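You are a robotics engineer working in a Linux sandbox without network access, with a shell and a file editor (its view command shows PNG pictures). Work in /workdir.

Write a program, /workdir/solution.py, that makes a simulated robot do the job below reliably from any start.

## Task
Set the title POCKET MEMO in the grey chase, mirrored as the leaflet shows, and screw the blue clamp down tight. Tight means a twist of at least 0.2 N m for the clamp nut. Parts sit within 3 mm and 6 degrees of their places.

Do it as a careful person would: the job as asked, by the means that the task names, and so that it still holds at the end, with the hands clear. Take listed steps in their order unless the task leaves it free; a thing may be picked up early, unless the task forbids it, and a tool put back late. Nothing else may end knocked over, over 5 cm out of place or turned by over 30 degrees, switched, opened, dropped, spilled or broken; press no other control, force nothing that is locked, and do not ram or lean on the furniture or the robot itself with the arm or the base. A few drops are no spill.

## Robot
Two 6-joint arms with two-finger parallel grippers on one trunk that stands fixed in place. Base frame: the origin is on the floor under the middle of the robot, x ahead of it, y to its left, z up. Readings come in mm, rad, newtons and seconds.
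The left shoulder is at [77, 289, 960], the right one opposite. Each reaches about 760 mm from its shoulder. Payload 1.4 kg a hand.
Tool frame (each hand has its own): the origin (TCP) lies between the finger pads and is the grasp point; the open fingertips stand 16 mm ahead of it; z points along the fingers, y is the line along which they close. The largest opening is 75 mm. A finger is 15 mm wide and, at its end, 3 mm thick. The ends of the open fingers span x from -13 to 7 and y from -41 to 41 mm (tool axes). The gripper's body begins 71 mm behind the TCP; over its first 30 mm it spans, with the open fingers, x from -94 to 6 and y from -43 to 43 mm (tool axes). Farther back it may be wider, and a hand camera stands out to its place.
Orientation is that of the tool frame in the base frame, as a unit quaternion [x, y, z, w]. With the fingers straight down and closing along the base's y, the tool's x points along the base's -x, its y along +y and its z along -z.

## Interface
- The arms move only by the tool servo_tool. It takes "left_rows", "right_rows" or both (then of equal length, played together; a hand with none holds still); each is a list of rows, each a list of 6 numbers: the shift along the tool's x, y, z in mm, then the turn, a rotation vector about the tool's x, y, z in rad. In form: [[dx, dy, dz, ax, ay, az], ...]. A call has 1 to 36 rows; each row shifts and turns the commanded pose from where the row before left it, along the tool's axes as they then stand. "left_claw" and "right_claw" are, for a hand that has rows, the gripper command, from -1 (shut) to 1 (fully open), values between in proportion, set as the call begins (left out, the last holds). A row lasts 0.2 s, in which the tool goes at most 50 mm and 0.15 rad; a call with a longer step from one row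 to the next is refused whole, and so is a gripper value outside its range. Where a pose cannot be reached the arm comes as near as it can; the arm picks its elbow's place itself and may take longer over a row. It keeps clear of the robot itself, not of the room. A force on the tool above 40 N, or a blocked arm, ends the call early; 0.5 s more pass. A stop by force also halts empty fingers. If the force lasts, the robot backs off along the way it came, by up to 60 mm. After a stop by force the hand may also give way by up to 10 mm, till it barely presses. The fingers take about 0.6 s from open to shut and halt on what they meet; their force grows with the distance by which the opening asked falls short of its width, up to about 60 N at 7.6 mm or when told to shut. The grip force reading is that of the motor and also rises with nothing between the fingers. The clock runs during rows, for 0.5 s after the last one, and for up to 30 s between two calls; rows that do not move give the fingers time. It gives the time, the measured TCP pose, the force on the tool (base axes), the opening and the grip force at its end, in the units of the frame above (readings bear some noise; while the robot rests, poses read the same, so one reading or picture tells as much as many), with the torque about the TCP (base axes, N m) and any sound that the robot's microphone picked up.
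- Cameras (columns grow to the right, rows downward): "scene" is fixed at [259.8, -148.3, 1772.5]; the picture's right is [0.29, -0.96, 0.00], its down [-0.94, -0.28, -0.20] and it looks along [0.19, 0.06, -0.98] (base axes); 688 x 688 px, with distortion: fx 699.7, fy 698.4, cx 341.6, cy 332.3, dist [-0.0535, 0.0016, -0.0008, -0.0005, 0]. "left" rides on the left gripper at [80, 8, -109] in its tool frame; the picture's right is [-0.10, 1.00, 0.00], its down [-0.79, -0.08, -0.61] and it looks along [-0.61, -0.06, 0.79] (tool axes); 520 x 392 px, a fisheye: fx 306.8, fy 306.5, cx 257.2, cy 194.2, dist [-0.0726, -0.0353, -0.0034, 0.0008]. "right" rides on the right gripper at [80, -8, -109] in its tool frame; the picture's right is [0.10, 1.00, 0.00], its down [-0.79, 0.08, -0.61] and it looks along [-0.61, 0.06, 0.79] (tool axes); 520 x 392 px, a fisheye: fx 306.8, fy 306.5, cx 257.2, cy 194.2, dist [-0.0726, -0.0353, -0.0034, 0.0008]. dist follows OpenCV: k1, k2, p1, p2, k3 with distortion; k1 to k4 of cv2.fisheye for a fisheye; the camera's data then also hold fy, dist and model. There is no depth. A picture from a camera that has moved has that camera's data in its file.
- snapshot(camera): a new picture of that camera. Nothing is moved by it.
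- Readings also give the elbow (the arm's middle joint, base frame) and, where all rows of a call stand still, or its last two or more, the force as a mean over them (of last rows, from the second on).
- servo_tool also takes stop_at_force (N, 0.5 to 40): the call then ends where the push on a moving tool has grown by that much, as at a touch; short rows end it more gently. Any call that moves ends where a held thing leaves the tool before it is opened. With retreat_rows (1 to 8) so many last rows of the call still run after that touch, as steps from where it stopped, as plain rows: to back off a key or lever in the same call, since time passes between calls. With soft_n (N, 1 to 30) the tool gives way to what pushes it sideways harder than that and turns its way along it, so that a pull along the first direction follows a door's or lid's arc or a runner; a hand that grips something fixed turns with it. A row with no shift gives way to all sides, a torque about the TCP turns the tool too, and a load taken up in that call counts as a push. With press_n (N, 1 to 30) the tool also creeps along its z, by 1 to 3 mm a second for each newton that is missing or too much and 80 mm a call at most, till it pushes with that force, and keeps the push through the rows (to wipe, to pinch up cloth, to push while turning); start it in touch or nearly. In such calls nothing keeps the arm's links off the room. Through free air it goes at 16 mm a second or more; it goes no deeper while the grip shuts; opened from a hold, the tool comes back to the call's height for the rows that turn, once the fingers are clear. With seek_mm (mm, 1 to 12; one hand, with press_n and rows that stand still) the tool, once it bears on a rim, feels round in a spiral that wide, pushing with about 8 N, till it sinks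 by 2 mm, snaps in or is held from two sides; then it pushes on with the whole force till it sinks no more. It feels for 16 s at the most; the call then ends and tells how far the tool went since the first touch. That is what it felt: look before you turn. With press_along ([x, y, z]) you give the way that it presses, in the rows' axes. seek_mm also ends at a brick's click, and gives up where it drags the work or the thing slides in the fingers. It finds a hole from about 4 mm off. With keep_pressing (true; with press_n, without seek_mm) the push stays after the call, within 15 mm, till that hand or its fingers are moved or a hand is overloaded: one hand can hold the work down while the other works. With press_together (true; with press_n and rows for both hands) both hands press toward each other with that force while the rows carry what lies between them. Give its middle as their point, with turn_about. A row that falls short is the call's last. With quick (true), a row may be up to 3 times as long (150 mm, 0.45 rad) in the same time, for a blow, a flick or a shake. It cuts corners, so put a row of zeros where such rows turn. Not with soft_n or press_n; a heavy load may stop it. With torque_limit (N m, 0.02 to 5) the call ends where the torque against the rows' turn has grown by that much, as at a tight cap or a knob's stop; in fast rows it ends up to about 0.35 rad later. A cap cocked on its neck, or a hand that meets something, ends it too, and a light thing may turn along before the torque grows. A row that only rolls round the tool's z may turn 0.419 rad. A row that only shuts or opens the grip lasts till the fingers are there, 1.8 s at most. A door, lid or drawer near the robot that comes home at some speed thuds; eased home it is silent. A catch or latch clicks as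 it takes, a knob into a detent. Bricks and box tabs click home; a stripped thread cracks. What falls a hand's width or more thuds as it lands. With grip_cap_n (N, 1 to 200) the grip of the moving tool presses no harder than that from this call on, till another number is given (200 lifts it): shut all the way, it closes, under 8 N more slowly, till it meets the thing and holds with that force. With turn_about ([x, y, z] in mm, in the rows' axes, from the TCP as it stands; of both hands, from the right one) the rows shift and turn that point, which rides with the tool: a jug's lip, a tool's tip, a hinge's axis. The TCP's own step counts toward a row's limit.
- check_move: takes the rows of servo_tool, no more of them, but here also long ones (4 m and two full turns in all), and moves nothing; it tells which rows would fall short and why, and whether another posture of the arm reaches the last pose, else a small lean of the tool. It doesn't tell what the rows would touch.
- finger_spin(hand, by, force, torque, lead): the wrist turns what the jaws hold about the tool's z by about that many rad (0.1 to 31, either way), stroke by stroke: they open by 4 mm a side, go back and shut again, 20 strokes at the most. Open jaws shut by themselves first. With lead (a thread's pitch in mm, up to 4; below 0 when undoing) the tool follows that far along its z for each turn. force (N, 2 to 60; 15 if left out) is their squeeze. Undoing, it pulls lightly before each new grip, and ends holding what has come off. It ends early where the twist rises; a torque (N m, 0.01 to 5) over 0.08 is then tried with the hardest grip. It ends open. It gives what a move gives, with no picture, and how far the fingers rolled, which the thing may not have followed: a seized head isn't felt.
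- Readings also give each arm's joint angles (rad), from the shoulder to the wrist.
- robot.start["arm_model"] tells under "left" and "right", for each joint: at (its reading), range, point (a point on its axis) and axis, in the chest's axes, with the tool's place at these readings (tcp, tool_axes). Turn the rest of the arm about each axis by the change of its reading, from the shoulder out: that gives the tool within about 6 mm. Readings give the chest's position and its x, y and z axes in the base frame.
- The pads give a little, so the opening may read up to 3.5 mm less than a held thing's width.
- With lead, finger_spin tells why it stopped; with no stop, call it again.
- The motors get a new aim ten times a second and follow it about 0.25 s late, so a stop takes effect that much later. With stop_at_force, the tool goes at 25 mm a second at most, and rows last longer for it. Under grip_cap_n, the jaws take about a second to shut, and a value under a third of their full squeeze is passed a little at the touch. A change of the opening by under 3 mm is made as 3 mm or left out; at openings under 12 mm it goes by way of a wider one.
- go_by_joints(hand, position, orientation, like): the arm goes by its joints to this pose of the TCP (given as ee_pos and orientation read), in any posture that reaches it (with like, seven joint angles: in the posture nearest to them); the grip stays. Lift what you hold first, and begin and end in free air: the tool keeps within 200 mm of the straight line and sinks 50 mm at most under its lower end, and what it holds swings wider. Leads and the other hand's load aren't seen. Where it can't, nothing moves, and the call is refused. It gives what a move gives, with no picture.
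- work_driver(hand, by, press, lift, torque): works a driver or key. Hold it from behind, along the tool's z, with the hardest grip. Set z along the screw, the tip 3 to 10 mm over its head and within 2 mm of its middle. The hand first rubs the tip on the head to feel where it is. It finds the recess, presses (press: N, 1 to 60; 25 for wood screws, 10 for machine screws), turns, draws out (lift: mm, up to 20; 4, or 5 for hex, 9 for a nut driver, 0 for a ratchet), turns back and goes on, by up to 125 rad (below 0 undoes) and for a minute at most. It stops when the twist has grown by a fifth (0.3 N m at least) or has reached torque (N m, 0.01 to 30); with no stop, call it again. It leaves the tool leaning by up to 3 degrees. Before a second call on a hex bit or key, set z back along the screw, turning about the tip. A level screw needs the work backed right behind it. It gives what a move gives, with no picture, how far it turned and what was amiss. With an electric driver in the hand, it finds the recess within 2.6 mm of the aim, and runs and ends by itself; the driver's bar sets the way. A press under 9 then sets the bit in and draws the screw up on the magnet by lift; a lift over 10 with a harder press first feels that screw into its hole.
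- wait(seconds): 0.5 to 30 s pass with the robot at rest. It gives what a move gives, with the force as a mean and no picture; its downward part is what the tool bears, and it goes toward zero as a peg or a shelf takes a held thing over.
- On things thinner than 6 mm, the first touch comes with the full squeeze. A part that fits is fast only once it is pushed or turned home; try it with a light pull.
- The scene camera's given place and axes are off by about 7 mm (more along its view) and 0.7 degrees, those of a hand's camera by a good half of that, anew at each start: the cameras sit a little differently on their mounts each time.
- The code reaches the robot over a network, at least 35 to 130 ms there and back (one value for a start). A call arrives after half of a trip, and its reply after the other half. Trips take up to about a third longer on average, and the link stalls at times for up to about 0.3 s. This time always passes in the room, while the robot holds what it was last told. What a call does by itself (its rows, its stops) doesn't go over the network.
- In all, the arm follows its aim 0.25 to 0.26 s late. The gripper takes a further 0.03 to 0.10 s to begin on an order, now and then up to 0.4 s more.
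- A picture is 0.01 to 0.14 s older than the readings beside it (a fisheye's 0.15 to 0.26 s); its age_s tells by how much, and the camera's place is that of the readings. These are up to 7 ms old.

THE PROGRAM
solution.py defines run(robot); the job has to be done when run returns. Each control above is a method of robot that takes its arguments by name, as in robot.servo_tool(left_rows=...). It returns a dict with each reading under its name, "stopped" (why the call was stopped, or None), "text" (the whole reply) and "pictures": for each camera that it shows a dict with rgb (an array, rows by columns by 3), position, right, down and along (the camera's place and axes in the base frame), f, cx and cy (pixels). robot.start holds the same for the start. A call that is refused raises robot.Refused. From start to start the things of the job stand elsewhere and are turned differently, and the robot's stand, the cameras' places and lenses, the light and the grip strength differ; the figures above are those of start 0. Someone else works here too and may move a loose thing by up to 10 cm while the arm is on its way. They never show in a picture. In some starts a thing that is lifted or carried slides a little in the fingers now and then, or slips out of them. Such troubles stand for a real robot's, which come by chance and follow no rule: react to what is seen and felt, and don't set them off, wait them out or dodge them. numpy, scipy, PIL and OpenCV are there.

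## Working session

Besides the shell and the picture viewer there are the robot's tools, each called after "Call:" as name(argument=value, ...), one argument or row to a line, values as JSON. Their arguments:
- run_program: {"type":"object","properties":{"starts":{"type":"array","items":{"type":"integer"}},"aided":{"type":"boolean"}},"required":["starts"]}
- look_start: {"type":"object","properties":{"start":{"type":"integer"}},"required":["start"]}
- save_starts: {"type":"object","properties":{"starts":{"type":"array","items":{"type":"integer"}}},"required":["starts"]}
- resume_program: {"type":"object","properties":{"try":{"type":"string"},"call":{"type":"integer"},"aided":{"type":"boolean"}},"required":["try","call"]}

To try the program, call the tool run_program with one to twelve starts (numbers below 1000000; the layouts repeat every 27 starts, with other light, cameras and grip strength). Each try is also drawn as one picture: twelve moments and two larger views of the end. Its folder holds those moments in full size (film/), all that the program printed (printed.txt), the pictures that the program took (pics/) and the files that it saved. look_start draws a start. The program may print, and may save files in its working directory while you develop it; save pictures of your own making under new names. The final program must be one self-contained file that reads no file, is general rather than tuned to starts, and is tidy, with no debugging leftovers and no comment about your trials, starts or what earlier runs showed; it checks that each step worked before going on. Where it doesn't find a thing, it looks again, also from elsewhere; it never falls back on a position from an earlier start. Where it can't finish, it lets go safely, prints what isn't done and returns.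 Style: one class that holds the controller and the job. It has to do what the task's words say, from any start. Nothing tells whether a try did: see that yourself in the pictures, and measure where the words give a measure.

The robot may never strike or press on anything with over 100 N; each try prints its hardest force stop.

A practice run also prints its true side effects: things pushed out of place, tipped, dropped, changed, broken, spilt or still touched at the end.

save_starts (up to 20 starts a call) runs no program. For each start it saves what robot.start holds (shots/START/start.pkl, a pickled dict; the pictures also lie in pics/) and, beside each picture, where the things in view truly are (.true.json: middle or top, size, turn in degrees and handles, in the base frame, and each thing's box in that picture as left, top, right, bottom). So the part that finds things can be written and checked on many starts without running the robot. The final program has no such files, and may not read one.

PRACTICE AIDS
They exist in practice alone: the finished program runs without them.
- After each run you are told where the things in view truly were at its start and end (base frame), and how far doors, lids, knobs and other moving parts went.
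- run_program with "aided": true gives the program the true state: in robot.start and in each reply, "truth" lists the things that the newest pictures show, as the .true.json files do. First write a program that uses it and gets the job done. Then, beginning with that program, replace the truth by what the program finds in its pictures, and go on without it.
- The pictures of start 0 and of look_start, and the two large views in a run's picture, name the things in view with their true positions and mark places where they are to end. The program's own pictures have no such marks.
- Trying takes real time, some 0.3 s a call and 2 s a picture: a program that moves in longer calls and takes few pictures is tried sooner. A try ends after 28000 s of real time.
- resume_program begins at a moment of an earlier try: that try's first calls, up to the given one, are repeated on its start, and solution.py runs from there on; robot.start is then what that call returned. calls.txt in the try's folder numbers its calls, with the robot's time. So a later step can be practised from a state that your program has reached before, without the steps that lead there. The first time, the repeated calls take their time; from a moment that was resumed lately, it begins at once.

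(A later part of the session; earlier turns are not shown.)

```bash
cd /workdir/dev; sed -n 1,380p p5.py
```

```text
# ---------------------------------------------------------------- the controller and the job

WEIGHT = dict(chase=13.5, clamp=.8, nut=.4, spacer=.2)    # N; a letter weighs as the nut does
HOLES = dict(clamp=np.array([HOLE[0], 0, CLAMP[1, 0, 2]]), nut=-Z * NUT_HEIGHT / 2)
MOUTH = -9.            # where a block's leading face comes down: beside the outer rail, short of the middle one
THREAD = 6.            # how far the nut has to run down
KNURL = 10.            # the fingertips' height in the chase when they turn the nut, clear of the clamp's tongue
STROKE_END, LIGHT_GRIP, TIGHT = 1.7, 10, .36    # rad, N, N m; the torque allows for the friction that is read with it
OUTER_LOOKS = ((-8, 570, 860, 25, 0), (-8, 520, 860, 15, 0), (-8, 450, 860, 5, 0), (-8, 380, 880, -5, 0),
               (-8, 270, 880, -10, 0), (0, 400, 860, 0, -85))    # swing, reach, height, pitch and roll
INNER_LOOKS = ((40, 270, 880, -10, 0), (38, 380, 880, -5, 0), (35, 450, 860, 5, 0), (32, 520, 860, 15, 0),
               (27, 570, 860, 25, 0), (20, 480, 850, 0, 85))
PARK, DRAWN_IN = (-25, 300, 900, 0, 0), (0, 330, 900, 0, 0)


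def posture(hand, swing, out, height, pitch, roll):
    """The joints for a tool this far out, with swing and roll counted inward, in degrees."""
    swing, roll = -SIDE[hand] * radians([swing, roll])
    place = SHOULDER[hand] + about(Z, swing) @ (out, 0, 0)
    return inverse(hand, frame(tool_axes(swing + roll, radians(pitch)), [*place[:2], height]))


def eased(count):
    return (1 - np.cos(pi * np.arange(1, count + 1) / count)) / 2


def ramped(rows):
    """Shares of a way that takes so many rows at full speed, with a start and an end at less."""
    count = int(rows) + 3
    speeds = np.minimum(np.minimum(np.arange(1, count + 1), np.arange(count, 0, -1)), 3)
    return np.cumsum(speeds) / speeds.sum()


def paced(hand, waypoints, pace):
    """Joints for each row of a smooth move through the waypoints, at up to pace mm a row."""
    fine = np.vstack([np.linspace(a, b, 20, endpoint=False) for a, b in zip(waypoints, waypoints[1:])] + [waypoints[-1]])
    steps = between(forward(hand, fine[:-1]), forward(hand, fine[1:]))
    rows = np.r_[0, np.cumsum(np.maximum(norm(steps[:, :3], axis=1) / pace, norm(steps[:, 3:], axis=1) / .0031 / pace))]
    return np.stack([np.interp(ramped(rows[-1]) * rows[-1], rows, joint) for joint in fine.T], 1)


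def sits(thing, seat):
    """Whether a part is in this seat; the nut may still be high on its thread."""
    misses = between(seat, thing.pose @ twins(thing))
    height = THREAD + 2 if thing.kind == 'nut' else 2.5
    return ((norm(misses[:, :2], axis=1) < 3) & (abs(misses[:, 2]) < height) & (norm(misses[:, 3:], axis=1) < .15)).any()


def require(condition, trouble):
    if not condition:
        raise RuntimeError(trouble)


class Typesetter:
    """Drives the two soft arms by what their cameras see, and does the job with them."""

    def __init__(self, robot):
        self.robot = robot
        self.arms = [Record(hand=hand, errors=0 * ERRORS, learnt=0 * ERRORS, doubt=ERRORS, green=None, q=None,
                            play=0 * PLAY, leads=np.outer([-1, 1], FRICTION + PLAY), load=0., held=None) for hand in SIDE]
        self.things, self.phantoms, self.todo, self.surveys = [], [], list(seats()), 0
        self.chase = self.ground = self.setter = self.last_held = None
        self.note(robot.start)
        for arm in self.arms:
            arm.command, arm.parked = arm.q, False
            arm.mount = arm.given = inv(forward(arm.hand, arm.q)) @ self.camera_pose(robot.start['pictures'][arm.hand])

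    # ------------------------------------------------------------ moving

    def note(self, reply):
        for arm in self.arms:
            R = Rotation.from_quat(reply[arm.hand + '_orientation']).as_matrix()
            q = inverse(arm.hand, frame(R, reply[arm.hand + '_ee_pos']))
            if arm.q is not None:
                arm.play = np.clip(arm.play + q - arm.q, -PLAY, PLAY)
            arm.q, arm.opening = q, reply[arm.hand + '_grip_width']

    def call(self, name, **arguments):
        reply = getattr(self.robot, name)(**arguments)
        self.note(reply)
        return reply

    def tool(self, arm):
        return true_tool(arm.hand, arm.q - arm.play, arm.errors)

    def anchor(self, arm):
        """Gives the arm its command outright, as the sum of many rows drifts."""
        pose = forward(arm.hand, arm.command)
        self.call('go_by_joints', hand=arm.hand, position=pose[:3, 3].tolist(),
                  orientation=Rotation.from_matrix(pose[:3, :3]).as_quat().tolist())

    def resync(self):
        """Makes the commanded poses known again after a stop, by sending the arms to where they are."""
        for arm in sorted(self.arms, key=lambda arm: arm.load):
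            arm.load *= arm.opening > 3
            arm.command = np.clip(arm.q + self.sag(arm, arm.q) * arm.load, LOWEST, HIGHEST)
            self.anchor(arm)

    def sag(self, arm, q):
        """How far each newton in the hand pulls the joints off their command."""
        return jacobian(arm.hand, q)[2] / STIFFNESS

    def commands(self, arm, path, loads=None):
        """The commands that draw the joints along the path against their friction and the load."""
        path = np.vstack([arm.q - arm.play, path])
        loads = np.r_[arm.load, np.full(len(path) - 1, arm.load) if loads is None else loads]
        sags = [self.sag(arm, q) * load if load else 0 for q, load in zip(path, loads)]
        lead, commands = np.clip((arm.command - path[0] - sags[0]) / drag(path[0]), *arm.leads), []
        for i, q in enumerate(path):
            ahead = path[i:] - path[max(i - 1, 0)]
            way = ahead[(abs(ahead) > 1.2e-3).argmax(0), range(6)]
            lead = np.where(abs(way) > 1.2e-3, np.where(way > 0, arm.leads[1], arm.leads[0]), lead)
            commands.append(q + lead * drag(q) + sags[i])
        arm.load = loads[-1]
        return np.clip(commands + LAG * np.diff(path, axis=0, append=path[-1:]), LOWEST, HIGHEST)

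    def play(self, plans, opening=None, **manner):
        """Runs the arms' commands together, a row each; a row that is too long is split."""
        count = max(len(commands) for _, commands in plans)
        table = np.stack([np.vstack([arm.command, commands] + [commands[-1]] * (count - len(commands)))
                          for arm, commands in plans], 1)
        while True:
            poses = np.stack([forward(arm.hand, table[:, i]) for i, (arm, _) in enumerate(plans)], 1)
            rows = between(np.eye(4), inv(poses[:-1]) @ poses[1:])
            long = np.flatnonzero(((norm(rows[..., :3], axis=2) > 49) | (norm(rows[..., 3:], axis=2) > .148)).any(1))
            if not len(long):
                break
            table = np.insert(table, long + 1, (table[long] + table[long + 1]) / 2, 0)
        for start in range(0, len(rows), 36):
            orders = {arm.hand + '_rows': rows[start:start + 36, i].tolist() for i, (arm, _) in enumerate(plans)}
            if opening is not None:
                orders.update({arm.hand + '_claw': min(opening / 37.5 - 1, 1) for arm, _ in plans})
            reply = self.call('servo_tool', **orders, **manner)
            for i, (arm, _) in enumerate(plans):
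                arm.command = table[min(start + 36, len(rows)), i]
            if reply['stopped'] or any(abs(arm.command - arm.q).max() > .3 + arm.load / 40 for arm, _ in plans):
                self.resync()
                require('torque_limit' in manner and reply['stopped'], reply['stopped'] or 'an arm has not followed its way')
                break
        return reply

    def set_fingers(self, arm, opening, force=200):
        self.play([(arm, [arm.command] * (1 if force == 200 else 4))], opening, grip_cap_n=force)

    def glide(self, arm, *goals, pace=9., early=1, free=True):
        """Moves the tool in straight lines, or with all but the height made good early."""
        before, poses = arm.q, []
        for start, goal in zip((self.tool(arm),) + goals, goals):
            step = between(start, goal)
            shares = eased(int(max(norm(step[:3]) / pace, norm(step[3:]) / .07)) + 2)[:, None]
            poses += list(nudged(start, (1 - (1 - shares) ** [early, early, 1, early, early, early]) * step))
        path = solve(arm, np.array(poses))
        require(leeway(path[-1]) > min(leeway(before), 0) - .03, 'a place is out of reach')
        self.play([(arm, self.commands(arm, np.vstack([path, path[-1]])))])
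        if free and arm.load < 1:
            self.learn_leads(arm, arm.q - before, path[-1] - path[len(path) // 2])

    def learn_leads(self, arm, moved, late):
        """Notes how far the joints that have slid through free air trail their commands."""
        trail = (arm.command - arm.q + arm.play - self.sag(arm, arm.q) * arm.load) / drag(arm.q) * np.sign(moved)
        for joint in np.flatnonzero((abs(moved) > FRICTION) & (moved * late > 0)):
            cell = int(moved[joint] > 0), joint
            lead = np.clip(trail[joint], -.5 * FRICTION[joint], 2.5 * FRICTION[joint]) * np.sign(moved[joint])
            arm.leads[cell] += .4 * (lead - arm.leads[cell])

    def press(self, arm, point, force):
        """Pushes for a moment at a point of what the arm holds, without turning it."""
        wrench = np.r_[force, np.cross(point - self.tool(arm)[:3, 3], force)]
        give = wrench @ jacobian(arm.hand, arm.q) / STIFFNESS
        self.play([(arm, arm.command + np.outer([.25, .5, .75, 1, 1, 1, .5, 0], give))])

    def lift(self, arm, height, **manner):
        self.glide(arm, shifted(self.tool(arm), height * Z), **manner)

    def weigh(self, arm, load):
        """Takes a load up or lets it down, staying in place."""
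        loads = np.linspace(arm.load, load, int(abs(load - arm.load) / 2.5) + 2)[1:]
        self.play([(arm, self.commands(arm, np.tile(arm.q - arm.play, (len(loads), 1)), loads))])

    def route(self, arm, goal):
        """Waypoints to the goal's joints, drawn in and up as far as the things between require."""
        ends = np.array([arm.q - arm.play, goal])
        drawn = np.where([1, 0, 0, 0, 0, 1], ends, posture(arm.hand, *DRAWN_IN))
        if self.ground is None:
            return ends
        heights, points = self.heights(arm.held), hand_points(arm.opening + 10, 0)
        if arm.held:
            points = np.vstack([points, carry(arm.carried, SHAPES[arm.held.kind].points)])
        for share in (0, .2, .4, .7, 1):
            waypoints = np.vstack([ends[0], ends + share * (drawn - ends), ends[1]])
            poses = true_tool(arm.hand, paced(arm.hand, waypoints, 10), arm.errors)
            away = np.minimum(*(norm(between(poses[end], poses) * (1, 1, 1, 90, 90, 90), axis=1) for end in (0, -1)))
            if (room(heights, shifted(poses, -np.minimum(away / 3, 12)[:, None] * Z), points) >= np.clip(away / 8 - 1, 0, 3.5)).all():
                break
        return waypoints

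    def swing(self, goals, opening=None):
        """Sends arms to new joints at speed."""
        self.play([(arm, self.commands(arm, paced(arm.hand, self.route(arm, q), 40))) for arm, q in goals], opening)
        for arm, _ in goals:
            arm.parked = False

    def park(self, arms):
        arms = [arm for arm in arms if not arm.parked]
        if arms:
            self.swing([(arm, posture(arm.hand, *PARK)) for arm in arms])
        for arm in arms:
            arm.parked = True

    def travel(self, arm, goal, opening=None):
        self.park([other for other in self.arms if other is not arm])
        q = solve(arm, goal)
        require(leeway(q) > -.03, 'a place is out of reach')
        self.swing([(arm, q)], opening)
        self.anchor(arm)

    # ------------------------------------------------------------ seeing

    @staticmethod
    def camera_pose(picture):
        axes = np.array([picture['right'], picture['down'], picture['along']]).T
        return frame(Rotation.from_matrix(axes).as_matrix(), picture['position'])

    def rest(self):
        """Waits until the arms stand still, as a picture is older than the readings."""
        for _ in range(5):
            before = [self.tool(arm) for arm in self.arms]
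            self.call('wait', seconds=.5)
            if max(norm(between(pose, self.tool(arm))[:3]) for pose, arm in zip(before, self.arms)) < 1:
                break

    def snap(self, arm):
        picture = self.robot.snapshot(camera=arm.hand)['pictures'][arm.hand]
        view = Record(arm=arm, rgb=picture['rgb'], tone=toned(picture['rgb']), field=None, slack=0 * SLACK,
                      focal=np.array([picture['f'], picture['fy']]), centre=np.array([picture['cx'], picture['cy']]),
                      dist=picture['dist'], q=inverse(arm.hand, self.camera_pose(picture) @ inv(arm.given)) - arm.play)
        self.develop(view)
        return view

    @staticmethod
    def develop(view):
        aim(view)
        view.tool = view.pose @ inv(view.arm.mount)
        view.free = free_pixels(view, view.tool, view.arm.opening, 3)

    def look(self, arm):
        self.rest()
        return self.snap(arm)

    def heights(self, without=None):
        return relief(self.ground, [thing for thing in self.things if thing is not without])

    def survey(self):
        """Looks over the whole table with both hands, each time from other places, and finds all anew."""
        views, change = [], np.array([5, -22, 0, 0, 8]) * (0, 1, .5, 1.5)[self.surveys % 4]
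        self.surveys += 1
        self.park(self.arms if self.ground else [])
        near = self.inspect() if self.last_held and self.setter else []
        for looks in zip(OUTER_LOOKS + INNER_LOOKS, INNER_LOOKS + OUTER_LOOKS):
            self.swing([(arm, posture(arm.hand, *(look + change))) for arm, look in zip(self.arms, looks)], 75)
            self.rest()
            views += [self.snap(arm) for arm in self.arms]
        for arm in self.arms:
            own = [view for view in views if view.arm is arm]
            if arm.mount is arm.given:
                mount = fit_mount(own, arm.given)
                require(mount is not None, "the fingers can't be made out")
                arm.mount = mount
            for view in own:
                self.develop(view)
            arm.green = table_hue(own)
        letters = calibrate(views)
        if self.ground is None:
            require(len(letters) > 3, 'too few letters are in sight')
            for arm in self.arms:
                arm.learnt, arm.doubt = arm.errors.copy(), ERRORS / 30
        self.find_all(views, near)

    def inspect(self):
        """Near views of the chase, in which a part that has got lost there would show."""
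        views = []
        for along, roll in ((-35, 0), (-15, .8), (-15, -.8)):
            tool = levelled(self.chase.pose) @ frame(tool_axes(pi + roll), (along, 0, 70))
            if leeway(solve(self.setter, tool)) > .03:
                self.travel(self.setter, tool, 75)
                views.append(self.look(self.setter))
        self.park(self.arms)
        return views

    def find_all(self, views, near):
        hues, odd, seen = overview(views)
        boards, chase = find_boards(views, hues), find_chase(views, hues)
        seated = [thing for thing in self.things if thing.seat is not None]
        known = [thing for thing in self.things if thing.known and thing.seat is None and thing.kind not in HANDLES]
        if self.chase:
            again = search(in_sight(views, self.chase.pose[:3, 3], 4), 'chase', self.chase.pose, level_shifts(8), radians(4), seated)
            chase = chase if chase and chase.score > again.score + .1 else again
        require(chase and chase.score > (.18 if seated else .3), 'the chase is not in sight')
        self.chase = part(chase)
        self.things = [self.chase] + seated
        self.move_seated()
        self.ground = chart(hues, seen, boards, self.things)
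        if not any(thing.kind == 'clamp' for thing in seated):
            clamp = find_clamp(views, hues, self.ground)
            self.things += [part(clamp)] if clamp and clamp.score > .35 else []
            self.ground = chart(hues, seen, boards, self.things)
        fits = find_pieces(views, odd, self.ground, self.things)
        for thing in known:
            fit = search(in_sight(views, thing.pose[:3, 3], 5), thing.kind, thing.pose, level_shifts(4), 0, self.things)
            fits.append(Record(kind=fit.kind, pose=fit.pose, nick=thing.nick, score=2 * fit.score))
        if near and self.last_held.kind not in HANDLES:
            for view in near:
                fit = search([view], 'chase', self.chase.pose, sidelong_shifts(view, self.chase.pose[:3, 3], 6), radians(2), seated)
                view.pose = self.chase.pose @ inv(fit.pose) @ view.pose
                for thing in self.things[1:]:
                    hide(view, thing)
            fits += find_strays(near, self.last_held.kind, self.ground, self.things)
        self.things = take_stock(fits, self.things, self.phantoms)

    def move_seated(self):
        for thing in self.things:
            if thing.seat is not None:
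                thing.pose = self.chase.pose @ thing.seat

    def track(self, view, thing, reach=7, turn=radians(10), least=.36):
        """Finds a part again in a near view, about where it should be."""
        guess, others = thing.pose, around([other for other in self.things if other is not thing], thing.pose)
        if abs(guess[2, :3]).max() > .985 and thing.seat is None:
            settled = rested(thing.kind, levelled(guess), TABLE + (0 if thing is self.chase else levels_near(self.ground, guess[:3, 3])))
            guess = settled if abs(settled[2, 3] - guess[2, 3]) < 5 else guess
        fit = search([view], thing.kind, guess, sidelong_shifts(view, guess[:3, 3], reach), turn * (thing.kind != 'nut'), others)
        found = fit.score > (.22 if thing is self.chase else least) and fit.count > min(.25 * len(SHAPES[thing.kind].points), 100)
        if thing.kind in GLYPHS and facing(view, fit.pose, Z * TYPE_HEIGHT / 2, Z) > 1.1:
            scores = read_face([view], fit.pose)[0]
            own = scores[list(GLYPHS).index(thing.kind), 0]
            if scores.max() > max(own + .1, .7):
                named = name_block([view], fit, others)
                thing.kind, thing.pose, thing.known = named.kind, named.pose, True
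                require(False, f'a block turns out to be {thing.kind}')
            found |= own > .7
        thing.known = found
        self.phantoms += [] if found else [(thing.kind, thing.pose)]
        require(found, f'the {thing.kind} is not where it was')
        thing.pose = fit.pose
        if thing is self.chase:
            self.move_seated()
        return fit

    def check_grip(self, view):
        """Sees how the part sits between the fingers."""
        arm, thing, axes = view.arm, view.arm.held, view.tool[:3, :3]
        require(abs(arm.opening - arm.width + 1.3) < 3, f'the {thing.kind} has slipped out of the fingers')
        spread = np.kron(np.eye(2), axes) @ np.diag([1, .4, 1.5, *radians([.5, 2, .5])])
        guess = view.tool @ arm.carried
        shifts = grid(span(4, 1), span(1, 1), span(7, 1)).reshape(-1, 3)
        turns = span(radians(24), radians(4))
        support, count = sweep([view], thing.kind, guess, turns, shifts @ axes.T, axis=axes[:, 1])
        merit = support / (count + 10) - .002 * (shifts ** 2 @ (2, 1, .5)) - .5 * turns[:, None] ** 2
        turn, shift = np.unravel_index(merit.argmax(), merit.shape)
        fit = refine([view], thing.kind, nudged(guess, np.r_[axes @ shifts[shift], turns[turn] * axes[:, 1]]), spread)
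        if fit.score > .35:
            arm.carried = inv(view.tool) @ fit.pose
        thing.pose = view.tool @ arm.carried
        return fit

    # ------------------------------------------------------------ taking and putting

    def take(self, grip, thing):
        """Comes down on a part, correcting by sight, and shuts the fingers on it."""
        arm, planned = grip.arm, thing.pose
        self.travel(arm, shifted(grip.tool, HOVER * Z), grip.opening)
        down, tolerance = False, np.array([3, 4.5, 2.2] if thing.kind == 'clamp' else [2, 3, 2.2])
        for attempt in range(7):
            view = self.look(arm)
            self.track(view, thing, 5 if attempt else 10)
            change = between(planned, thing.pose) * (1, 1, 1, 0, 0, 1)
            goal = nudged(planned, change) @ inv(planned) @ grip.tool
            miss = between(view.tool, goal)
```

```bash
cd /workdir/dev; sed -n 381,730p p5.py
```

```text
            if down and (abs(miss[:3] @ goal[:3, :3]) < tolerance).all() and abs(miss[5]) < .06:
                break
            if down:
                tolerance += .5
                self.lift(arm, 28 + miss[2])
            down = down or attempt > 1 or (norm(miss[:2]) < 6 and abs(miss[5]) < .15)
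            self.glide(arm, goal if down else shifted(goal, HOVER * Z), early=3)
        else:
            require(False, f"the hand doesn't get to the {thing.kind}")
        arm.carried = inv(view.tool) @ goal @ grip.carried
        arm.carried[1, 3] = grip.carried[1, 3]
        arm.carried[:3, :3] = grip.carried[:3, :3]
        self.last_held, thing.known = thing, False
        self.set_fingers(arm, 0)
        require(abs(arm.opening - grip.width + 1.3) < (5.5 if thing.kind == 'block' else 3.3),
                f'the fingers have missed the {thing.kind}')
        arm.held, arm.grip, arm.width = thing, grip, arm.opening + 1.3

    def pick(self, grip, thing):
        self.take(grip, thing)
        grip.arm.load = WEIGHT.get(thing.kind, WEIGHT['nut'])
        self.lift(grip.arm, HOVER)
        self.check_grip(self.look(grip.arm))

    def release(self, arm, gap=11):
        """Opens the fingers a little and draws the hand up."""
        self.weigh(arm, 0)
        arm.held.pose, arm.held = self.tool(arm) @ arm.carried, None
        self.set_fingers(arm, arm.width + gap)
        self.lift(arm, HOVER)

    def put(self, arm, tool):
        """Sets what the arm holds down on the table."""
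        thing = arm.held
        self.travel(arm, shifted(tool, HOVER * Z))
        self.check_grip(self.look(arm))
        for depth in (1, 3):
            self.glide(arm, shifted(tool, (TABLE - depth - extent(thing.kind, tool @ arm.carried)[0]) * Z), free=False)
            if extent(thing.kind, self.tool(arm) @ arm.carried)[0] < TABLE + 2:
                break
        self.release(arm)
        thing.pose = levelled(thing.pose)
        self.track(self.look(arm), thing, 9, radians(20))

    def spots(self, thing, heights, keep_out=False):
        near = SHOULDER[self.setter.hand][:2] + (280, -100 * SIDE[self.setter.hand])
        return free_spots(thing.kind, self.ground, heights, covered([self.chase], 12) | keep_out, near, 60)

    def stage(self, thing, keep_out=False):
        """Brings a part nearer to standing upright, in the open, and turned as the setter needs it."""
        heights, best = self.heights(thing), None
        spots = self.spots(thing, heights, keep_out)
        for grip in sorted((grip for arm in self.arms for grip in grips(arm, thing, heights)), key=lambda grip: grip.cost):
            if best and grip.cost > best.total - 1.5:
                break
            place = set_down(grip, thing, spots, heights, self.setter)
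            if place and (not best or grip.cost + place.cost < best.total):
                best = Record(grip=grip, place=place, total=grip.cost + place.cost)
        require(best, f'no hand gets at the {thing.kind}')
        self.pick(best.grip, thing)
        self.put_aside(best.grip.arm, keep_out, best.place)

    def put_aside(self, arm, keep_out=False, planned=None):
        heights, arm.grip.carried = self.heights(arm.held), arm.carried
        place = set_down(arm.grip, arm.held, self.spots(arm.held, heights, keep_out), heights, self.setter) or planned
        require(place, f'there is no room for the {arm.held.kind}')
        self.put(arm, place.tool)

    # ------------------------------------------------------------ the chase

    def site_chase(self):
        """Brings the chase to where one arm reaches all of it well."""
        for _ in range(12):
            self.setter = min(self.arms, key=lambda arm: awkwardness(arm, self.chase.pose))
            if awkwardness(self.setter, self.chase.pose) < 2.5 + self.surveys / 2:
                return
            heights, best = self.heights(self.chase), None
            holds = [grip for arm in self.arms for grip in grips(arm, self.chase, heights)]
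            pieces = [thing for thing in self.things if thing is not self.chase and thing.seat is None]
            for site in sorted(sites(self.arms, self.ground, pieces), key=lambda site: site.cost):
                if best and site.cost > best.total - 3:
                    break
                for grip in holds:
                    way = haul(grip, self.chase, site, heights)
                    if way and (not best or site.cost + grip.cost + way.cost < best.total):
                        best = Record(site=site, grip=grip, way=way, total=site.cost + grip.cost + way.cost)
            require(best, "the chase can't be brought within reach")
            self.setter = min(self.arms, key=lambda arm: awkwardness(arm, best.site.pose))
            if best.site.blockers:
                self.stage(best.site.blockers[0], footprint(best.site.pose, CHASE[0], 22))
            else:
                self.carry_chase(best.grip, best.way)
        require(False, "the chase doesn't come to its place")

    def carry_chase(self, grip, way):
        arm = grip.arm
        self.take(grip, self.chase)
        self.weigh(arm, WEIGHT['chase'])
        for _ in range(3):
            self.glide(arm, shifted(way.tools[0], way.lift * Z), pace=6)
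            sag = self.sag(arm, arm.q)
            arm.load += (way.tools[0, 2, 3] + way.lift - self.tool(arm)[2, 3]) / (sag ** 2 @ STIFFNESS)
            require(7 < arm.load < 22, "the chase doesn't come up")
            if self.tool(arm)[2, 3] > way.tools[0, 2, 3] + way.lift - 4:
                break
        path = solve(arm, shifted(way.tools, way.lift * Z))
        self.play([(arm, self.commands(arm, paced(arm.hand, np.vstack([arm.q - arm.play, path[1:]]), 18)))])
        self.glide(arm, way.tools[-1], pace=5)
        self.release(arm, 10)
        self.track(self.look(arm), self.chase, 14, radians(7))

    # ------------------------------------------------------------ setting

    def fetch(self, kind):
        """Gets a part of this kind into the setter's hand, held for setting."""
        for _ in range(9):
            fitting = [thing for thing in self.things if thing.kind == kind and thing.seat is None]
            if not fitting and kind in GLYPHS:
                unread = [thing for thing in self.things if thing.kind == 'block']
                require(unread, f'no {kind} is in sight')
                self.identify(unread[0])
                continue
            require(fitting, f'no {kind} is in sight')
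            options = [(thing, *setting_grips(self.setter, thing, thing.pose[None], self.heights(thing))) for thing in fitting]
            thing, (tool,), (cost,) = min(options, key=lambda option: self.bother(option[0], option[2][0]))
            if kind == 'O' and thing.pose[2, 2] > .9 and not thing.nick and self.find_nick(thing):
                continue
            if cost > 2.2:
                self.stage(thing)
                continue
            width, carried = setting_width(kind), inv(setting_grip(kind))
            thing.pose = tool @ carried
            self.pick(Record(arm=self.setter, tool=tool, opening=width + 16, width=width, carried=carried, pitch=0), thing)
            return thing
        require(False, f"the {kind} doesn't come to hand")

    def bother(self, thing, cost):
        """How much work a part is likely to make; one that lies on the chase has to go anyway."""
        far = min(norm(thing.pose[:2, 3] - place[:2]) for place in SHOULDER.values())
        return min(cost, 3) + 2 * (abs(thing.pose[2, 2]) < .7) + far / 400 - 9 * over(self.chase, thing.pose[:3, 3])

    def peek(self, point, yaws):
        """A near view of a point, looking along one of the yaws as nearly as an arm can; None if none gets there."""
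        yaw, turn, pitch, height = grid(yaws, span(1.6, .2), radians(np.arange(0, 41, 10)), [35, 50]).reshape(-1, 4).T
        R = tool_axes(yaw + turn, pitch)
        tools = frame(R, point + R @ (-15, 0, 0) + height[:, None] * Z)
        rooms = room(self.heights(), shifted(tools, -8 * Z), hand_points(75, 75))
        costs = [unease(leeway(solve(arm, tools)), rooms) + 2 * turn ** 2 + 3 * (pitch - .4) ** 2 + height / 50 for arm in self.arms]
        arm, best = np.unravel_index(np.argmin(costs), np.shape(costs))
        if not np.isfinite(costs[arm][best]):
            return None
        self.travel(self.arms[arm], tools[best], 75)
        return self.look(self.arms[arm])

    def identify(self, thing):
        """Reads the letter on a block that doesn't stand upright, or else turns the block up."""
        for _ in range(2):
            view = self.peek(thing.pose[:3, 3], [heading(-thing.pose[:3, 2])])
            if not view:
                break
            named = name_block([view], self.track(view, thing), around(self.things, thing.pose))
            thing.kind, thing.pose = named.kind, named.pose
            if named.kind != 'block':
                return
        self.stage(thing)

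    def find_nick(self, thing):
        """Tells which way round a standing O is, from the groove in one of its sides."""
        for swerve in (0, .4, -.4):
            view = self.peek(thing.pose[:3, 3], heading(thing.pose[:3, 1]) + swerve + np.array([0, pi]))
            if not view:
                return False
            self.track(view, thing)
            side = np.sign(carry(inv(thing.pose), view.pose[:3, 3])[1])
            thing.nick += side * np.clip((.035 - nick_depth(view, thing.pose, side)) / .035, -1.5, 1.5)
            if abs(thing.nick) >= 1:
                break
        thing.pose, thing.nick = thing.pose @ frame(ROLLS[0 if thing.nick > 0 else 2]), 1
        return True

    def sight(self, arm):
        """Sees the part in the hand and the chase in one picture, and returns the part's pose in the chase."""
        view = self.look(arm)
        self.check_grip(view)
        hide(view, arm.held)
        self.track(view, self.chase, 5, radians(2))
        return inv(self.chase.pose) @ arm.held.pose

    def steer(self, arm, *places, pace=5, early=1, free=False):
        """Takes the part in the hand through these places in the chase, and tells what it lacks to the last."""
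        self.glide(arm, *(self.chase.pose @ frame(p=place) @ inv(arm.carried) for place in places), pace=pace, early=early, free=free)
        return places[-1] - (inv(self.chase.pose) @ self.tool(arm) @ arm.carried)[:3, 3]

    def hover(self, arm, place, tolerance):
        """Brings the part in the hand over a place in the chase."""
        above = np.add(place, 32 * Z)
        self.travel(arm, self.chase.pose @ frame(p=above) @ inv(arm.carried))
        for _ in range(4):
            miss = between(self.sight(arm), frame(p=above))
            if norm(miss[:2]) < tolerance and abs(miss[5]) < .07:
                return
            self.steer(arm, above, pace=9, free=True)
        require(False, f"the {arm.held.kind} doesn't come over the chase")

    def slide_in(self, arm, home):
        """Lowers a block before its slot's mouth, leans it on the outer rail and slides it home along that."""
        kind, outward = arm.held.kind, np.sign(home[1]) * Y
        mouth = np.array([MOUTH - WIDTH[kind] / 2, home[1], home[2] + 4])
        self.hover(arm, mouth - 4 * outward, 6)
        for lean in (3.5, 5, 2.5):
            require(self.steer(arm, mouth - 4 * outward, pace=7, early=3)[2] > -6, f'the {kind} stands on something')
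            lack = self.steer(arm, mouth + lean * outward, mouth + lean * outward + 18 * X, pace=4)[0]
            if lack < 7 or self.sight(arm)[0, 3] > mouth[0] + 8:
                break
            self.steer(arm, mouth - 4 * outward + 25 * Z)
            self.sight(arm)
        else:
            require(False, f"the {kind} doesn't go into its slot")
        self.steer(arm, home + 3 * X + 2 * Z)
        self.press(arm, carry(self.chase.pose, home), 5 * self.chase.pose[:3, 0])
        self.steer(arm, home + X)

    def thread(self, arm):
        """Puts the hole of the held part over the stud, and tells how high its underside has come to rest."""
        hole = HOLES[arm.held.kind]
        for _ in range(4):
            self.hover(arm, STUD - hole - 3 * X - 16 * Z, 4)
            self.steer(arm, STUD - hole - 3 * X + 4 * Z, pace=3, free=True)
            self.sight(arm)
            self.steer(arm, STUD - hole + 2 * Z, pace=3)
            self.call('servo_tool', **{arm.hand + '_rows': [[0] * 6] * 2}, press_n=4, seek_mm=5)
            self.resync()
            place = carry(self.sight(arm), hole)
            if norm((place - STUD)[:2]) < 3 and place[2] < STUD[2] - 2:
                return place[2]
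            self.lift(arm, 25)
        require(False, f"the {arm.held.kind} doesn't go over the stud")

    def fill(self, kind, seat):
        """Sets a part in its seat, unless one has come to stand there, and sees that it stays."""
        arm = self.setter
        for thing in self.things[1:]:
            if thing.seat is None and over(self.chase, thing.pose[:3, 3]):
                if thing.kind == kind and sits(thing, self.chase.pose @ seat):
                    thing.seat = inv(self.chase.pose) @ thing.pose
                    return
                if thing.kind != kind:
                    self.stage(thing)
        thing = self.fetch(kind)
        if kind in HOLES:
            self.thread(arm)
            self.steer(arm, seat[:3, 3] + (4 if kind == 'nut' else -2) * Z, pace=3)
        else:
            self.slide_in(arm, seat[:3, 3])
        self.release(arm, 8)
        self.confirm(thing, shifted(seat, THREAD * Z * (kind == 'nut')))

    def on_stud(self, rolls, tips):
        """Tool poses about the stud, with the fingertips at these heights in the chase."""
        stud = carry(self.chase.pose, STUD * (1, 1, 0))
        R = tool_axes(heading(stud - SHOULDER[self.setter.hand]) + rolls)
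        return frame(R, stud + 1.5 * R[..., 0] + np.multiply.outer(tips + FINGER[0, 2], Z))

    def twist(self, arm, roll, tips, pace):
        """Rolls the hand about the stud and returns the torque that it meets."""
        start = between(self.on_stud(0, 0), self.tool(arm))[[5, 2]]
        shares = np.r_[ramped(abs(roll - start[0]) / pace), 1]
        path = solve(arm, self.on_stud(*(start + np.outer(shares, (roll, tips) - start)).T))
        return self.play([(arm, self.commands(arm, path))], torque_limit=.6)[arm.hand + '_torque'][2]

    def screw_down(self, seat):
        """Runs the nut down in strokes, with a grip so light that it slips at the end, then tightens it."""
        arm, nut = self.setter, next(thing for thing in self.things if thing.kind == 'nut')
        self.travel(arm, shifted(self.on_stud(STROKE_END, KNURL), HOVER * Z), 40)
        self.track(self.look(arm), self.chase, 6, radians(3))
        self.glide(arm, self.on_stud(STROKE_END, KNURL), early=3)
        for stroke in range(24):
            self.anchor(arm)
            self.track(self.look(arm), self.chase, 4, radians(3))
            self.set_fingers(arm, 0, LIGHT_GRIP)
            require(abs(arm.opening - 2 * NUT_RADIUS) < 3, 'the fingers have missed the nut')
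            self.twist(arm, -STROKE_END + .5 * (stroke > 7), KNURL - 1.5, .11)
            tight = stroke > 7 and self.tighten(arm)
            self.set_fingers(arm, 40)
            if tight:
                self.lift(arm, HOVER)
                return self.confirm(nut, seat)
            self.twist(arm, STROKE_END, KNURL, .13)
        require(False, "the nut doesn't get tight")

    def tighten(self, arm):
        """Turns the nut a little farther with the full grip, and tells whether it has got tight."""
        self.set_fingers(arm, 0)
        torques = []
        for roll in np.linspace(.42, 0, 7) - STROKE_END:
            torques.append(self.twist(arm, roll, KNURL - 1.5, .04))
            if min(torques[-2:]) > TIGHT and len(torques) > 1:
                return True
        return False

    def confirm(self, thing, seat):
        """Sees that a part stands in its seat, and notes how."""
        view = self.look(self.setter)
        self.track(view, self.chase, 5, radians(2))
        thing.seat, thing.pose = seat, self.chase.pose @ seat
        try:
            self.track(view, thing, 4, radians(5), .25)
            require(sits(thing, self.chase.pose @ seat), f'the {thing.kind} is not in its seat')
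        except RuntimeError:
            thing.seat = None
            raise
        thing.seat = inv(self.chase.pose) @ thing.pose

    # ------------------------------------------------------------ the job

    def recover(self):
        """Puts down what the hands still hold and draws them up."""
        self.resync()
        for arm in self.arms:
            if arm.held and arm.opening < arm.width - 5:
                arm.held, arm.load = None, 0
            if arm.held is self.chase is not None:
                self.glide(arm, shifted(self.tool(arm), (TABLE + FLOOR - (self.tool(arm) @ arm.carried)[2, 3]) * Z), pace=5)
                self.release(arm)
            if self.tool(arm)[2, 3] < TABLE + 70:
                if not arm.held:
                    self.set_fingers(arm, arm.opening + 8)
                self.lift(arm, HOVER, free=False)
            if arm.held:
                self.put_aside(arm)

    def work(self):
        for _ in range(30):
            try:
                self.recover()
                self.survey()
                if not any(thing.seat is not None for thing in self.things):
                    self.site_chase()
                while self.todo:
                    self.fill(*self.todo[0])
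                    kind, seat = self.todo.pop(0)
                self.screw_down(list(seats())[-1][1])
                break
            except RuntimeError as trouble:
                print('Trying again:', trouble)
        self.park(self.arms)


def run(robot):
    Typesetter(robot).work()
```

```bash
cd /workdir/dev; cat p1.py p2.py
```

```text
# ---------------------------------------------------------------- edge models

def inside(boxes, points):
    return ((points[:, None] > boxes[:, 0]) & (points[:, None] < boxes[:, 1])).all(2).any(1)


def creases(boxes, step):
    """Rows of point, direction, two face normals and bright side, along the edges of joined boxes."""
    rows = []
    for low, high in boxes:
        for axis in range(3):
            along, u, v = np.roll(np.eye(3), -axis, 0)
            count = max(2, round((high - low) @ along / step))
            shares = grid((np.arange(count) + .5) / count, [0, 1], [0, 1]).reshape(-1, 3) @ [along, u, v]
            points = low + shares * (high - low)
            filled = sum(inside(boxes, points + .05 * (i * u + j * v)) for i in (-1, 1) for j in (-1, 1))
            rows += [np.r_[point, along, np.zeros(9)] for point in points[filled % 2 == 1]]
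    return rows


def circle(centre, radius, step, top, side):
    """The same for a level circle, whose top and side faces look up or down, out or in."""
    outward = about(Z, np.linspace(0, 2 * pi, round(2 * pi * radius / step), endpoint=False)) @ X
    return [np.r_[centre + radius * out, np.cross(Z, out), top * Z, side * out if side else top * Z, 0, 0, 0]
            for out in outward]


def outline(letter, height):
    """The same for a glyph."""
    image = glyph_image(letter)
    slope = np.stack(np.gradient(cv2.GaussianBlur(image, (0, 0), 4)) + (0 * image,), -1)
    rows = []
    for contour in cv2.findContours(np.uint8(image), cv2.RETR_LIST, cv2.CHAIN_APPROX_NONE)[0]:
        for j, i in contour[::13, 0]:
            inward = slope[i, j] / norm(slope[i, j])
            rows.append(np.r_[i / 10 - 12, j / 10 - 12, height, np.cross(Z, inward), Z, Z, inward])
    return rows


def shape(boxes, rows):
    boxes, rows = np.array(boxes, float), np.array(rows)
    bounds = np.array([boxes[:, 0].min(0), boxes[:, 1].max(0)])
    return Record(boxes=boxes, bounds=bounds, high=bounds[1], points=rows[:, :3],
                  along=rows[:, 3:6], faces=rows[:, 6:12].reshape(-1, 2, 3), bright=rows[:, 12:])


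def block_shape(width, height, relief, letter=None):
    half = np.array([width, DEPTH - .2, height]) / 2
    body = np.array([[-half, half - relief * Z]])
    model = shape(body, creases(body, 2) + (outline(letter, height / 2) if letter else []))
    model.bounds[1] = half
    return model


FLOOR = 14.    # the chase's frame lies on its floor, this high above the table, with x toward the end wall
RAIL, WALL, SLOT, STUD = 12., 71.1, 15.8, np.array([-56.5, 0, 16])
CHASE = np.array([[[-83, -35.9, -12], [83, 35.9, 0]], [[WALL, -34.4, 0], [82, 34.4, RAIL]],
                  [[-20.5, 25.3, 0], [WALL, 34.4, RAIL]], [[-20.5, -34.4, 0], [WALL, -25.3, RAIL]],
                  [[-3.4, -6.35, 0], [WALL, 6.35, RAIL]]])
CLAMP = np.array([[[20, -24, -10], [32, 24, 10]], [[-32, -13.9, -10], [20, 13.9, -5.3]]])
BOARDS = np.array([[[-77, -75, 0], [77, 75, BOARD]], [[-78, 75, 0], [78, 80, 12]], [[-78, -80, 0], [78, -75, 12]]])
HOLE = np.array([-18., 0, -5.3])
NUT_RADIUS, NUT_HEIGHT = 12.75, 13.


def nut_shape():
    """A knurled disc on a low collar, which stays hidden."""
    halves, top = np.array([[12, 4, 0], [9, 9, 0], [4, 12, 0]]) + Z * NUT_HEIGHT / 2, Z * NUT_HEIGHT / 2
    model = shape(np.stack([3 * Z - halves, halves], 1), circle(top, NUT_RADIUS, 2, 1, 1)
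                  + circle(3 * Z - top, NUT_RADIUS, 2, -1, 1) + circle(top, 3.1, 1.5, 1, 0))
    model.bounds[0] = -model.high
    return model


def fingers_shape():
    """The outline of the open fingers as their camera sees it."""
    lines = (((6.5, 2, 15), (6.5, 7, -13), Y, 14), ((6.5, 7, -13), (6.5, 20.3, -45), Y, 12),
             ((6.5, .2, 16), (-8, .2, 16), -Y, 4), ((-8, .2, 16), (-40, .2, -30), -Y, 14),
             ((6.5, .3, 13.8), (6.5, 1.5, 13.8), Z, 2))
    rows = [np.r_[point + 37.5 * Y, np.subtract(end, start) / norm(np.subtract(end, start)), np.zeros(6), bright]
            * np.tile((1, side, 1), 5) for side in (1, -1) for start, end, bright, count in lines
            for point in np.linspace(start, end, count + 2)[1:-1]]
    return shape([np.zeros((2, 3))], rows)


SHAPES = {letter: block_shape(WIDTH[letter], TYPE_HEIGHT, RELIEF, letter) for letter in GLYPHS}
SHAPES.update(spacer=block_shape(WIDTH['spacer'], 20, 0), block=block_shape(13, TYPE_HEIGHT, RELIEF), nut=nut_shape(),
              chase=shape([*CHASE, [[-78, -31, -FLOOR], [78, 31, -12]]], creases(CHASE, 3)),
              board=shape(BOARDS, creases(BOARDS, 7)), fingers=fingers_shape(),
              ends=shape(CHASE, [row for row in creases(CHASE, 1.5) if row[4]]),
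              clamp=shape(CLAMP, creases(CLAMP, 2.5) + circle(HOLE, 3.3, 1.5, 1, 0)))


def blocked(boxes, eye, points):
    """Whether the boxes hide the points from the eye."""
    rays = (points - eye)[:, None] + 1e-9
    near, far = (boxes[:, 0] + .2 - eye) / rays, (boxes[:, 1] - .2 - eye) / rays
    enter, leave = np.minimum(near, far).max(2), np.maximum(near, far).min(2)
    return ((enter < leave) & (enter < 1) & (leave > 0)).any(1)


def edges_in_view(view, kind, pose, others=()):
    """Which edge points of a part show, their pixels, the edges' normals there and their bright side."""
    model = SHAPES[kind]
    eye = carry(inv(pose), view.pose[:3, 3])
    rays = eye - model.points
    shown = (model.faces * rays[:, None]).sum(2).max(1) >= .25 * norm(rays, axis=1) * model.bright.any(1) * model.faces.any((1, 2))
    shown &= ~blocked(model.boxes, eye, model.points)
    for other in others:
        T = inv(other.pose) @ pose
        shown &= ~blocked(SHAPES[other.kind].boxes, carry(T, eye), carry(T, model.points))
    pixels, ahead, lighter = project(view, model.points + .1 * np.stack([0 * model.along, model.along, model.bright]), pose)
    length = norm(ahead - pixels, axis=1)
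    shown &= clear(view, pixels) & (length > .03)
    normals = (ahead - pixels)[shown, ::-1] * (-1, 1) / length[shown, None]
    return shown, pixels[shown], normals, np.sign(((lighter - pixels)[shown] * normals).sum(1))


def edge_field(view):
    """Edge strength, with the doubled direction of the gradient as its phase."""
    if view.field is None:
        smooth = cv2.GaussianBlur(view.tone, (0, 0), .7)
        gradient = (cv2.Sobel(smooth, cv2.CV_32F, 1, 0) + 1j * cv2.Sobel(smooth, cv2.CV_32F, 0, 1)) / 8
        doubled = (gradient ** 2).sum(2)
        field = doubled / (abs(doubled) + 50) * view.free
        field = np.float32(np.dstack([field.real, field.imag]))
        view.field = field - cv2.GaussianBlur(field, (0, 0), 4)
    return view.field


def sweep(views, kind, pose, turns, shifts, others=(), every=1, axis=Z):
    """Edge support for a part turned about the axis and shifted: its sum, and the points that count."""
    total, count = np.zeros((2, len(turns), len(shifts)))
    for view in views:
        for i, turn in enumerate(turns):
            turned = nudged(pose, np.r_[0, 0, 0, turn * axis])
            shown, pixels, normals, _ = edges_in_view(view, kind, turned, others)
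            if shown.sum() < 8:
                continue
            points = carry(turned, SHAPES[kind].points[shown][::every])
            pixels, normals = pixels[::every], normals[::every]
            slopes = project(view, points + np.eye(3)[:, None]) - pixels
            found = sample(edge_field(view), pixels + np.tensordot(shifts, slopes, 1), cv2.BORDER_CONSTANT)
            phase = np.stack([normals[:, 0] ** 2 - normals[:, 1] ** 2, 2 * normals.prod(1)], 1)
            total[i] += found.reshape(len(shifts), -1) @ np.float32(phase.ravel())
            count[i] += len(pixels)
    return total, count


def nearest_edges(view, pixels, normals, bright, reach):
    """Offsets along the normals to the likeliest edge, and its steepness."""
    steps = span(reach + 1, .5)
    places = pixels[:, None] + normals[:, None] * steps[:, None]
    profile = sum(sample(view.tone, places + (normals[:, None, ::-1] * (side, -side))) for side in (-1, 0, 1)) / 3
    change = profile[:, 2:] - profile[:, :-2]
    slope = np.where(bright[:, None] == 0, norm(change, axis=2), np.maximum(change.sum(2) * bright[:, None], 0) / 1.7)
    before, at, after = slope[:, :-2], slope[:, 1:-1], slope[:, 2:]
    merit = np.sqrt(at) * ((at >= before) & (at >= after)) * np.exp(-(steps[2:-2] / reach) ** 2)
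    best = np.arange(len(pixels)), merit.argmax(1)
    vertex = (before - after)[best] / np.minimum((before - 2 * at + after)[best], -1e-6) / 4
    return steps[2:-2][best[1]] + np.clip(vertex, -.5, .5), at[best] * (merit[best] > 0)


def misfit(mark, pose):
    """How far the marked edges lie from the part at this pose, and how that changes with a nudge."""
    points = carry(pose, mark.points)
    pixels = project(mark.view, points + np.array([0 * X, X, Y, Z])[:, None] * .1)
    push = ((pixels[1:] - pixels[0]) * mark.normals).sum(2).T / .1
    return ((mark.pixels - pixels[0]) * mark.normals).sum(1), np.hstack([push, np.cross(points - pose[:3, 3], push)])


def refine(views, kind, guess, spread, others=(), reaches=(3, 2, 2, 1.5)):
    """Fits a part's edges in the views; spread holds the likely nudges of the guess as its columns."""
    amounts, pose, marks = np.zeros(spread.shape[1]), guess, []
    for reach in reaches:
        marks = []
        for view in views:
            shown, pixels, normals, bright = edges_in_view(view, kind, pose, others)
            if shown.sum() >= 12:
                offsets, slope = nearest_edges(view, pixels, normals, bright, reach)
                marks.append(Record(view=view, shown=shown, points=SHAPES[kind].points[shown], normals=normals,
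                                    pixels=pixels + normals * offsets[:, None], strength=slope ** 2 / (slope ** 2 + 30)))
        if not marks:
            return Record(kind=kind, pose=guess, marks=[], score=0, count=0)
        linear, start = [misfit(mark, pose) for mark in marks], amounts
        for _ in range(4):
            matrix, vector = np.eye(len(amounts)), 0
            for mark, (gap, change) in zip(marks, linear):
                change = change @ spread
                mark.weights = mark.strength / (1 + ((gap - change @ (amounts - start)) / (.45 * reach)) ** 2) ** 2
                weighted = change.T * mark.weights * min(.7, 50 / (mark.weights.sum() + 1e-9))
                matrix, vector = matrix + weighted @ change, vector + weighted @ (gap + change @ start)
            amounts = np.linalg.solve(matrix, vector)
        pose = nudged(guess, spread @ amounts)
    weights = np.concatenate([mark.weights for mark in marks])
    return Record(kind=kind, pose=pose, marks=marks, score=weights.mean(), count=len(weights))


def loose(across, height, tilt, turn):
    """The spread of a pose: mm across and in height, degrees of tilt and of turn."""
    return np.diag([across, across, height, *radians([tilt, tilt, turn])])


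# ---------------------------------------------------------------- the hands' true places

# Likely size of an arm's errors: six joint zeros, two wrist flexes, the shoulder's place and lean.
ERRORS = np.array([.003, .003, .003, .04, .025, .03, .009, .005, 2, 2, 2, .003, .003])


def true_tool(hand, q, errors):
    """Where the tool truly is when the joints stand at q."""
    tilt = q[..., 1:4].sum(-1)
    wrist = about(Z, q[..., 0]) @ about(Y, tilt - pi)
    weight = (np.cross(Z, forward(hand, q)[..., :3, :3] @ (TCP - (35, 0, 90)))[..., None, :] @ wrist)[..., 0, :]
    loads = np.stack([(weight[..., 1] + WRIST * np.sin(tilt)) / 150, weight[..., 0] / 80], -1)
    shoulder = (np.sin(q[..., 1]) + np.sin(q[..., 1] + q[..., 2] - ELBOW_BEND) + loads[..., 0] / 2) / 2
    q = q + errors[..., :6]
    q[..., 0] -= .26 * errors[..., 4]    # the readings are zeroed at the fingertips, so wrist errors come offset
    q[..., 1] += .011 * shoulder
    q[..., 2] += .0034
    q[..., 3:5] += (errors[..., 6:8] + (.024, .012)) * loads
    place = SHOULDER[hand] + errors[..., 8:11] + 238 * errors[..., 3:4] * X - Z
    lean = rot((errors[..., 11:] - (0, .013)) @ np.eye(3)[:2])
    return frame(lean, place) @ shifted(forward(hand, q), -SHOULDER[hand])


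def solve(arm, T):
    """The joints that truly bring the arm's tool to the pose; they are beyond their limits where none do."""
    q = inverse(arm.hand, T)
    for _ in range(4):
        q = np.clip(q, LOWEST, HIGHEST)
        q = inverse(arm.hand, T @ inv(true_tool(arm.hand, q, arm.errors)) @ forward(arm.hand, q))
    return q


# ---------------------------------------------------------------- calibration

def toned(rgb):
    return cv2.GaussianBlur(np.float32((rgb / 130) ** 1.3 * 100), (0, 0), .5)


def fit_mount(views, mount):
    """The camera's true pose on the hand, from the outline of the open fingers."""
    view = Record(**vars(views[0]))
    view.tone = toned(np.percentile([other.rgb for other in views], 70, axis=0))
    view.free, view.field, view.pose = np.ones_like(view.free), None, mount
    shifts = grid(span(11, .7), span(11, .7), span(10, 2)).reshape(-1, 3) @ mount[:3, :3].T
    support, _ = sweep([view], 'fingers', np.eye(4), [0], shifts)
    fit = refine([view], 'fingers', frame(p=shifts[support.argmax()]), loose(4, 4, .4, .4))
    return inv(fit.pose) @ mount if fit.score > .55 else None


def aim(view):
    """Sets the camera's pose from the arm's model, with its change by the arm's errors and slack."""
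    arm, count = view.arm, len(ERRORS)
    trials = np.r_[arm.errors, view.slack] + 1e-4 * np.eye(count + 7, count + 6, -1)
    poses = true_tool(arm.hand, view.q + trials[:, count:], trials[:, :count]) @ arm.mount
    view.pose, view.change = poses[0], between(poses[0], poses[1:]).T / 1e-4


def adjust(views, marks, blurs):
    """Fits the arms' errors, the views' slack and the things' poses to the marks, in ever sharper rounds."""
    arms, things = ({id(item): item for item in items}.values()
                    for items in ([view.arm for view in views], [mark.thing for mark in marks]))
    for thing in things:
        thing.step = between(thing.guess, thing.pose)
    unknowns = ([(arm.errors, arm.learnt, arm.doubt) for arm in arms] + [(view.slack, 0 * SLACK, SLACK) for view in views]
                + [(thing.step, 0 * thing.step, np.diag(thing.spread)) for thing in things])
    ends = np.cumsum([len(values) for values, _, _ in unknowns])
    cells = {id(values): np.arange(end - len(values), end) for (values, _, _), end in zip(unknowns, ends)}
    for blur in blurs:
        now, expected, doubt = map(np.concatenate, zip(*unknowns))
        matrix, vector = np.diag(doubt ** -2), (expected - now) / doubt ** 2
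        for mark in marks:
            view, thing = mark.view, mark.thing
            gap, change = misfit(mark, thing.pose)
            swing = np.cross(view.change[3:].T, thing.pose[:3, 3] - view.pose[:3, 3]).T
            change = change @ np.hstack([-view.change - np.vstack([swing, 0 * swing]), np.eye(6)])
            weights = mark.weights * min(.7, 50 / mark.weights.sum())
            weighted = change.T * weights / (blur ** 2 + np.average(gap ** 2, weights=weights))
            index = np.concatenate([cells[id(values)] for values in (view.arm.errors, view.slack, thing.step)])
            matrix[np.ix_(index, index)] += weighted @ change
            vector[index] += weighted @ gap
        step = np.linalg.solve(matrix, vector)
        for values, _, _ in unknowns:
            values += step[cells[id(values)]]
        for view in views:
            aim(view)
        for thing in things:
            thing.pose = nudged(thing.guess, thing.step)


def sighted(sighting, height):
    """Where a glyph that was seen would be at this height."""
    eye, pose = sighting.view.pose[:3, 3], sighting.view.pose @ sighting.local
    return frame(about(Z, heading(pose[:3, 0])), eye + (pose[:3, 3] - eye) * (height - eye[2]) / (pose[2, 3] - eye[2]))


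def gather(sightings, reach):
    """Joins the sightings of each glyph to a standing letter with its marks."""
    things, top = [], TABLE + BOARD / 2 + TYPE_HEIGHT
    for sighting in sorted(sightings, key=lambda sighting: -sighting.score):
        pose = shifted(sighted(sighting, top), -TYPE_HEIGHT / 2 * Z)
        round_glyph = sighting.kind == 'O'
        alike = [thing for thing in things if thing.kind == sighting.kind and apart(thing.pose, pose) < reach
                 and (round_glyph or abs(between(thing.pose, pose)[5]) < .35)]
        thing = min(alike, key=lambda thing: apart(thing.pose, pose), default=None)
        if thing is None:
            thing = Record(kind=sighting.kind, pose=pose, guess=pose, spread=loose(40, 5, .01, 10), marks=[], score=0)
            things.append(thing)
        if all(mark.view is not sighting.view for mark in thing.marks):
            points = np.array([X, -X, Y, -Y] * 2) * (0 if round_glyph else 4)
            thing.score += sighting.score - .68
            thing.marks.append(Record(view=sighting.view, thing=thing, points=points + Z * TYPE_HEIGHT / 2,
                                      pixels=project(sighting.view, points, sighting.view.pose @ sighting.local),
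                                      normals=np.repeat(np.eye(2), 4, 0), weights=np.ones(8)))
    return sorted(things, key=lambda thing: -thing.score)


def apart(A, B):
    return norm(A[..., :2, 3] - B[..., :2, 3], axis=-1)


def corners(box):
    return grid(*zip(*box)).reshape(-1, 3)


def extent(kind, pose):
    """The heights of a part's lowest and highest point."""
    if kind == 'nut':
        return pose[2, 3] + np.array([-1, 1]) * (NUT_RADIUS * norm(pose[:2, 2]) + NUT_HEIGHT / 2 * abs(pose[2, 2]))
    return np.sort(carry(pose, corners(SHAPES[kind].bounds))[:, 2])[[0, -1]]


def rested(kind, pose, levels):
    """The pose with the part's lowest point on the nearest of these levels."""
    return shifted(pose, Z * min(np.subtract(levels, extent(kind, pose)[0]), key=abs))


def around(things, pose, reach=110):
    return [thing for thing in things if 3 < norm(thing.pose[:3, 3] - pose[:3, 3]) < reach]


def edge_marks(views, things):
    """The things' edges in each view that shows them well."""
    marks, shifts = [], grid(span(3, 1), span(3, 1), [0]).reshape(-1, 3)
    for thing in things:
        others = around(things, thing.pose)
        for view in views:
            if norm(thing.pose[:3, 3] - view.pose[:3, 3]) > 330:
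                continue
            support, count = sweep([view], thing.kind, thing.pose, [0], shifts, others)
            if count.max() > .3 * len(SHAPES[thing.kind].points):
                fit = refine([view], thing.kind, shifted(thing.pose, shifts[support.argmax()]), loose(2, 1.5, .7, 2), others)
                marks += [Record(thing=thing, **vars(mark)) for mark in fit.marks if fit.score > .45]
    return marks


def calibrate(views):
    """Learns the arms' errors from the letters that stand about, and returns those letters."""
    for reach, kinds in ((45, 'PCKEMRF'), (20, GLYPHS), (9, GLYPHS)):
        sightings = [one for view in views for one in read_letters(view, TABLE + BOARD / 2 + TYPE_HEIGHT)]
        letters = [thing for thing in gather([one for one in sightings if one.kind in kinds], reach)
                   if thing.score > (.5 if thing.kind == 'T' else .2) and len(thing.marks) > 1]
        adjust(views, [mark for thing in letters for mark in thing.marks], np.geomspace(reach / 2, 1, 6))
    marks = edge_marks(views, letters)
    adjust(views, marks, (1, 1))
    heights, offsets = np.array([thing.pose[2, 3] - TYPE_HEIGHT / 2 for thing in letters]), span(5, .25)
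    misses = abs(abs(heights - offsets[:, None] - TABLE - BOARD / 2) - BOARD / 2)
    offset = offsets[(np.minimum(misses, 2).sum(1) + (offsets / 3) ** 2).argmin()]
    for thing in letters:
        thing.guess = rested(thing.kind, shifted(thing.pose, -offset * Z), (TABLE, TABLE + BOARD))
        thing.spread = loose(10, .3 if abs(thing.guess[2, 3] + offset - thing.pose[2, 3]) < 2 else 5, .01, 10)
    adjust(views, marks, (1, 1))
    adjust(views, edge_marks(views, letters), (1, 1))
    return letters
```

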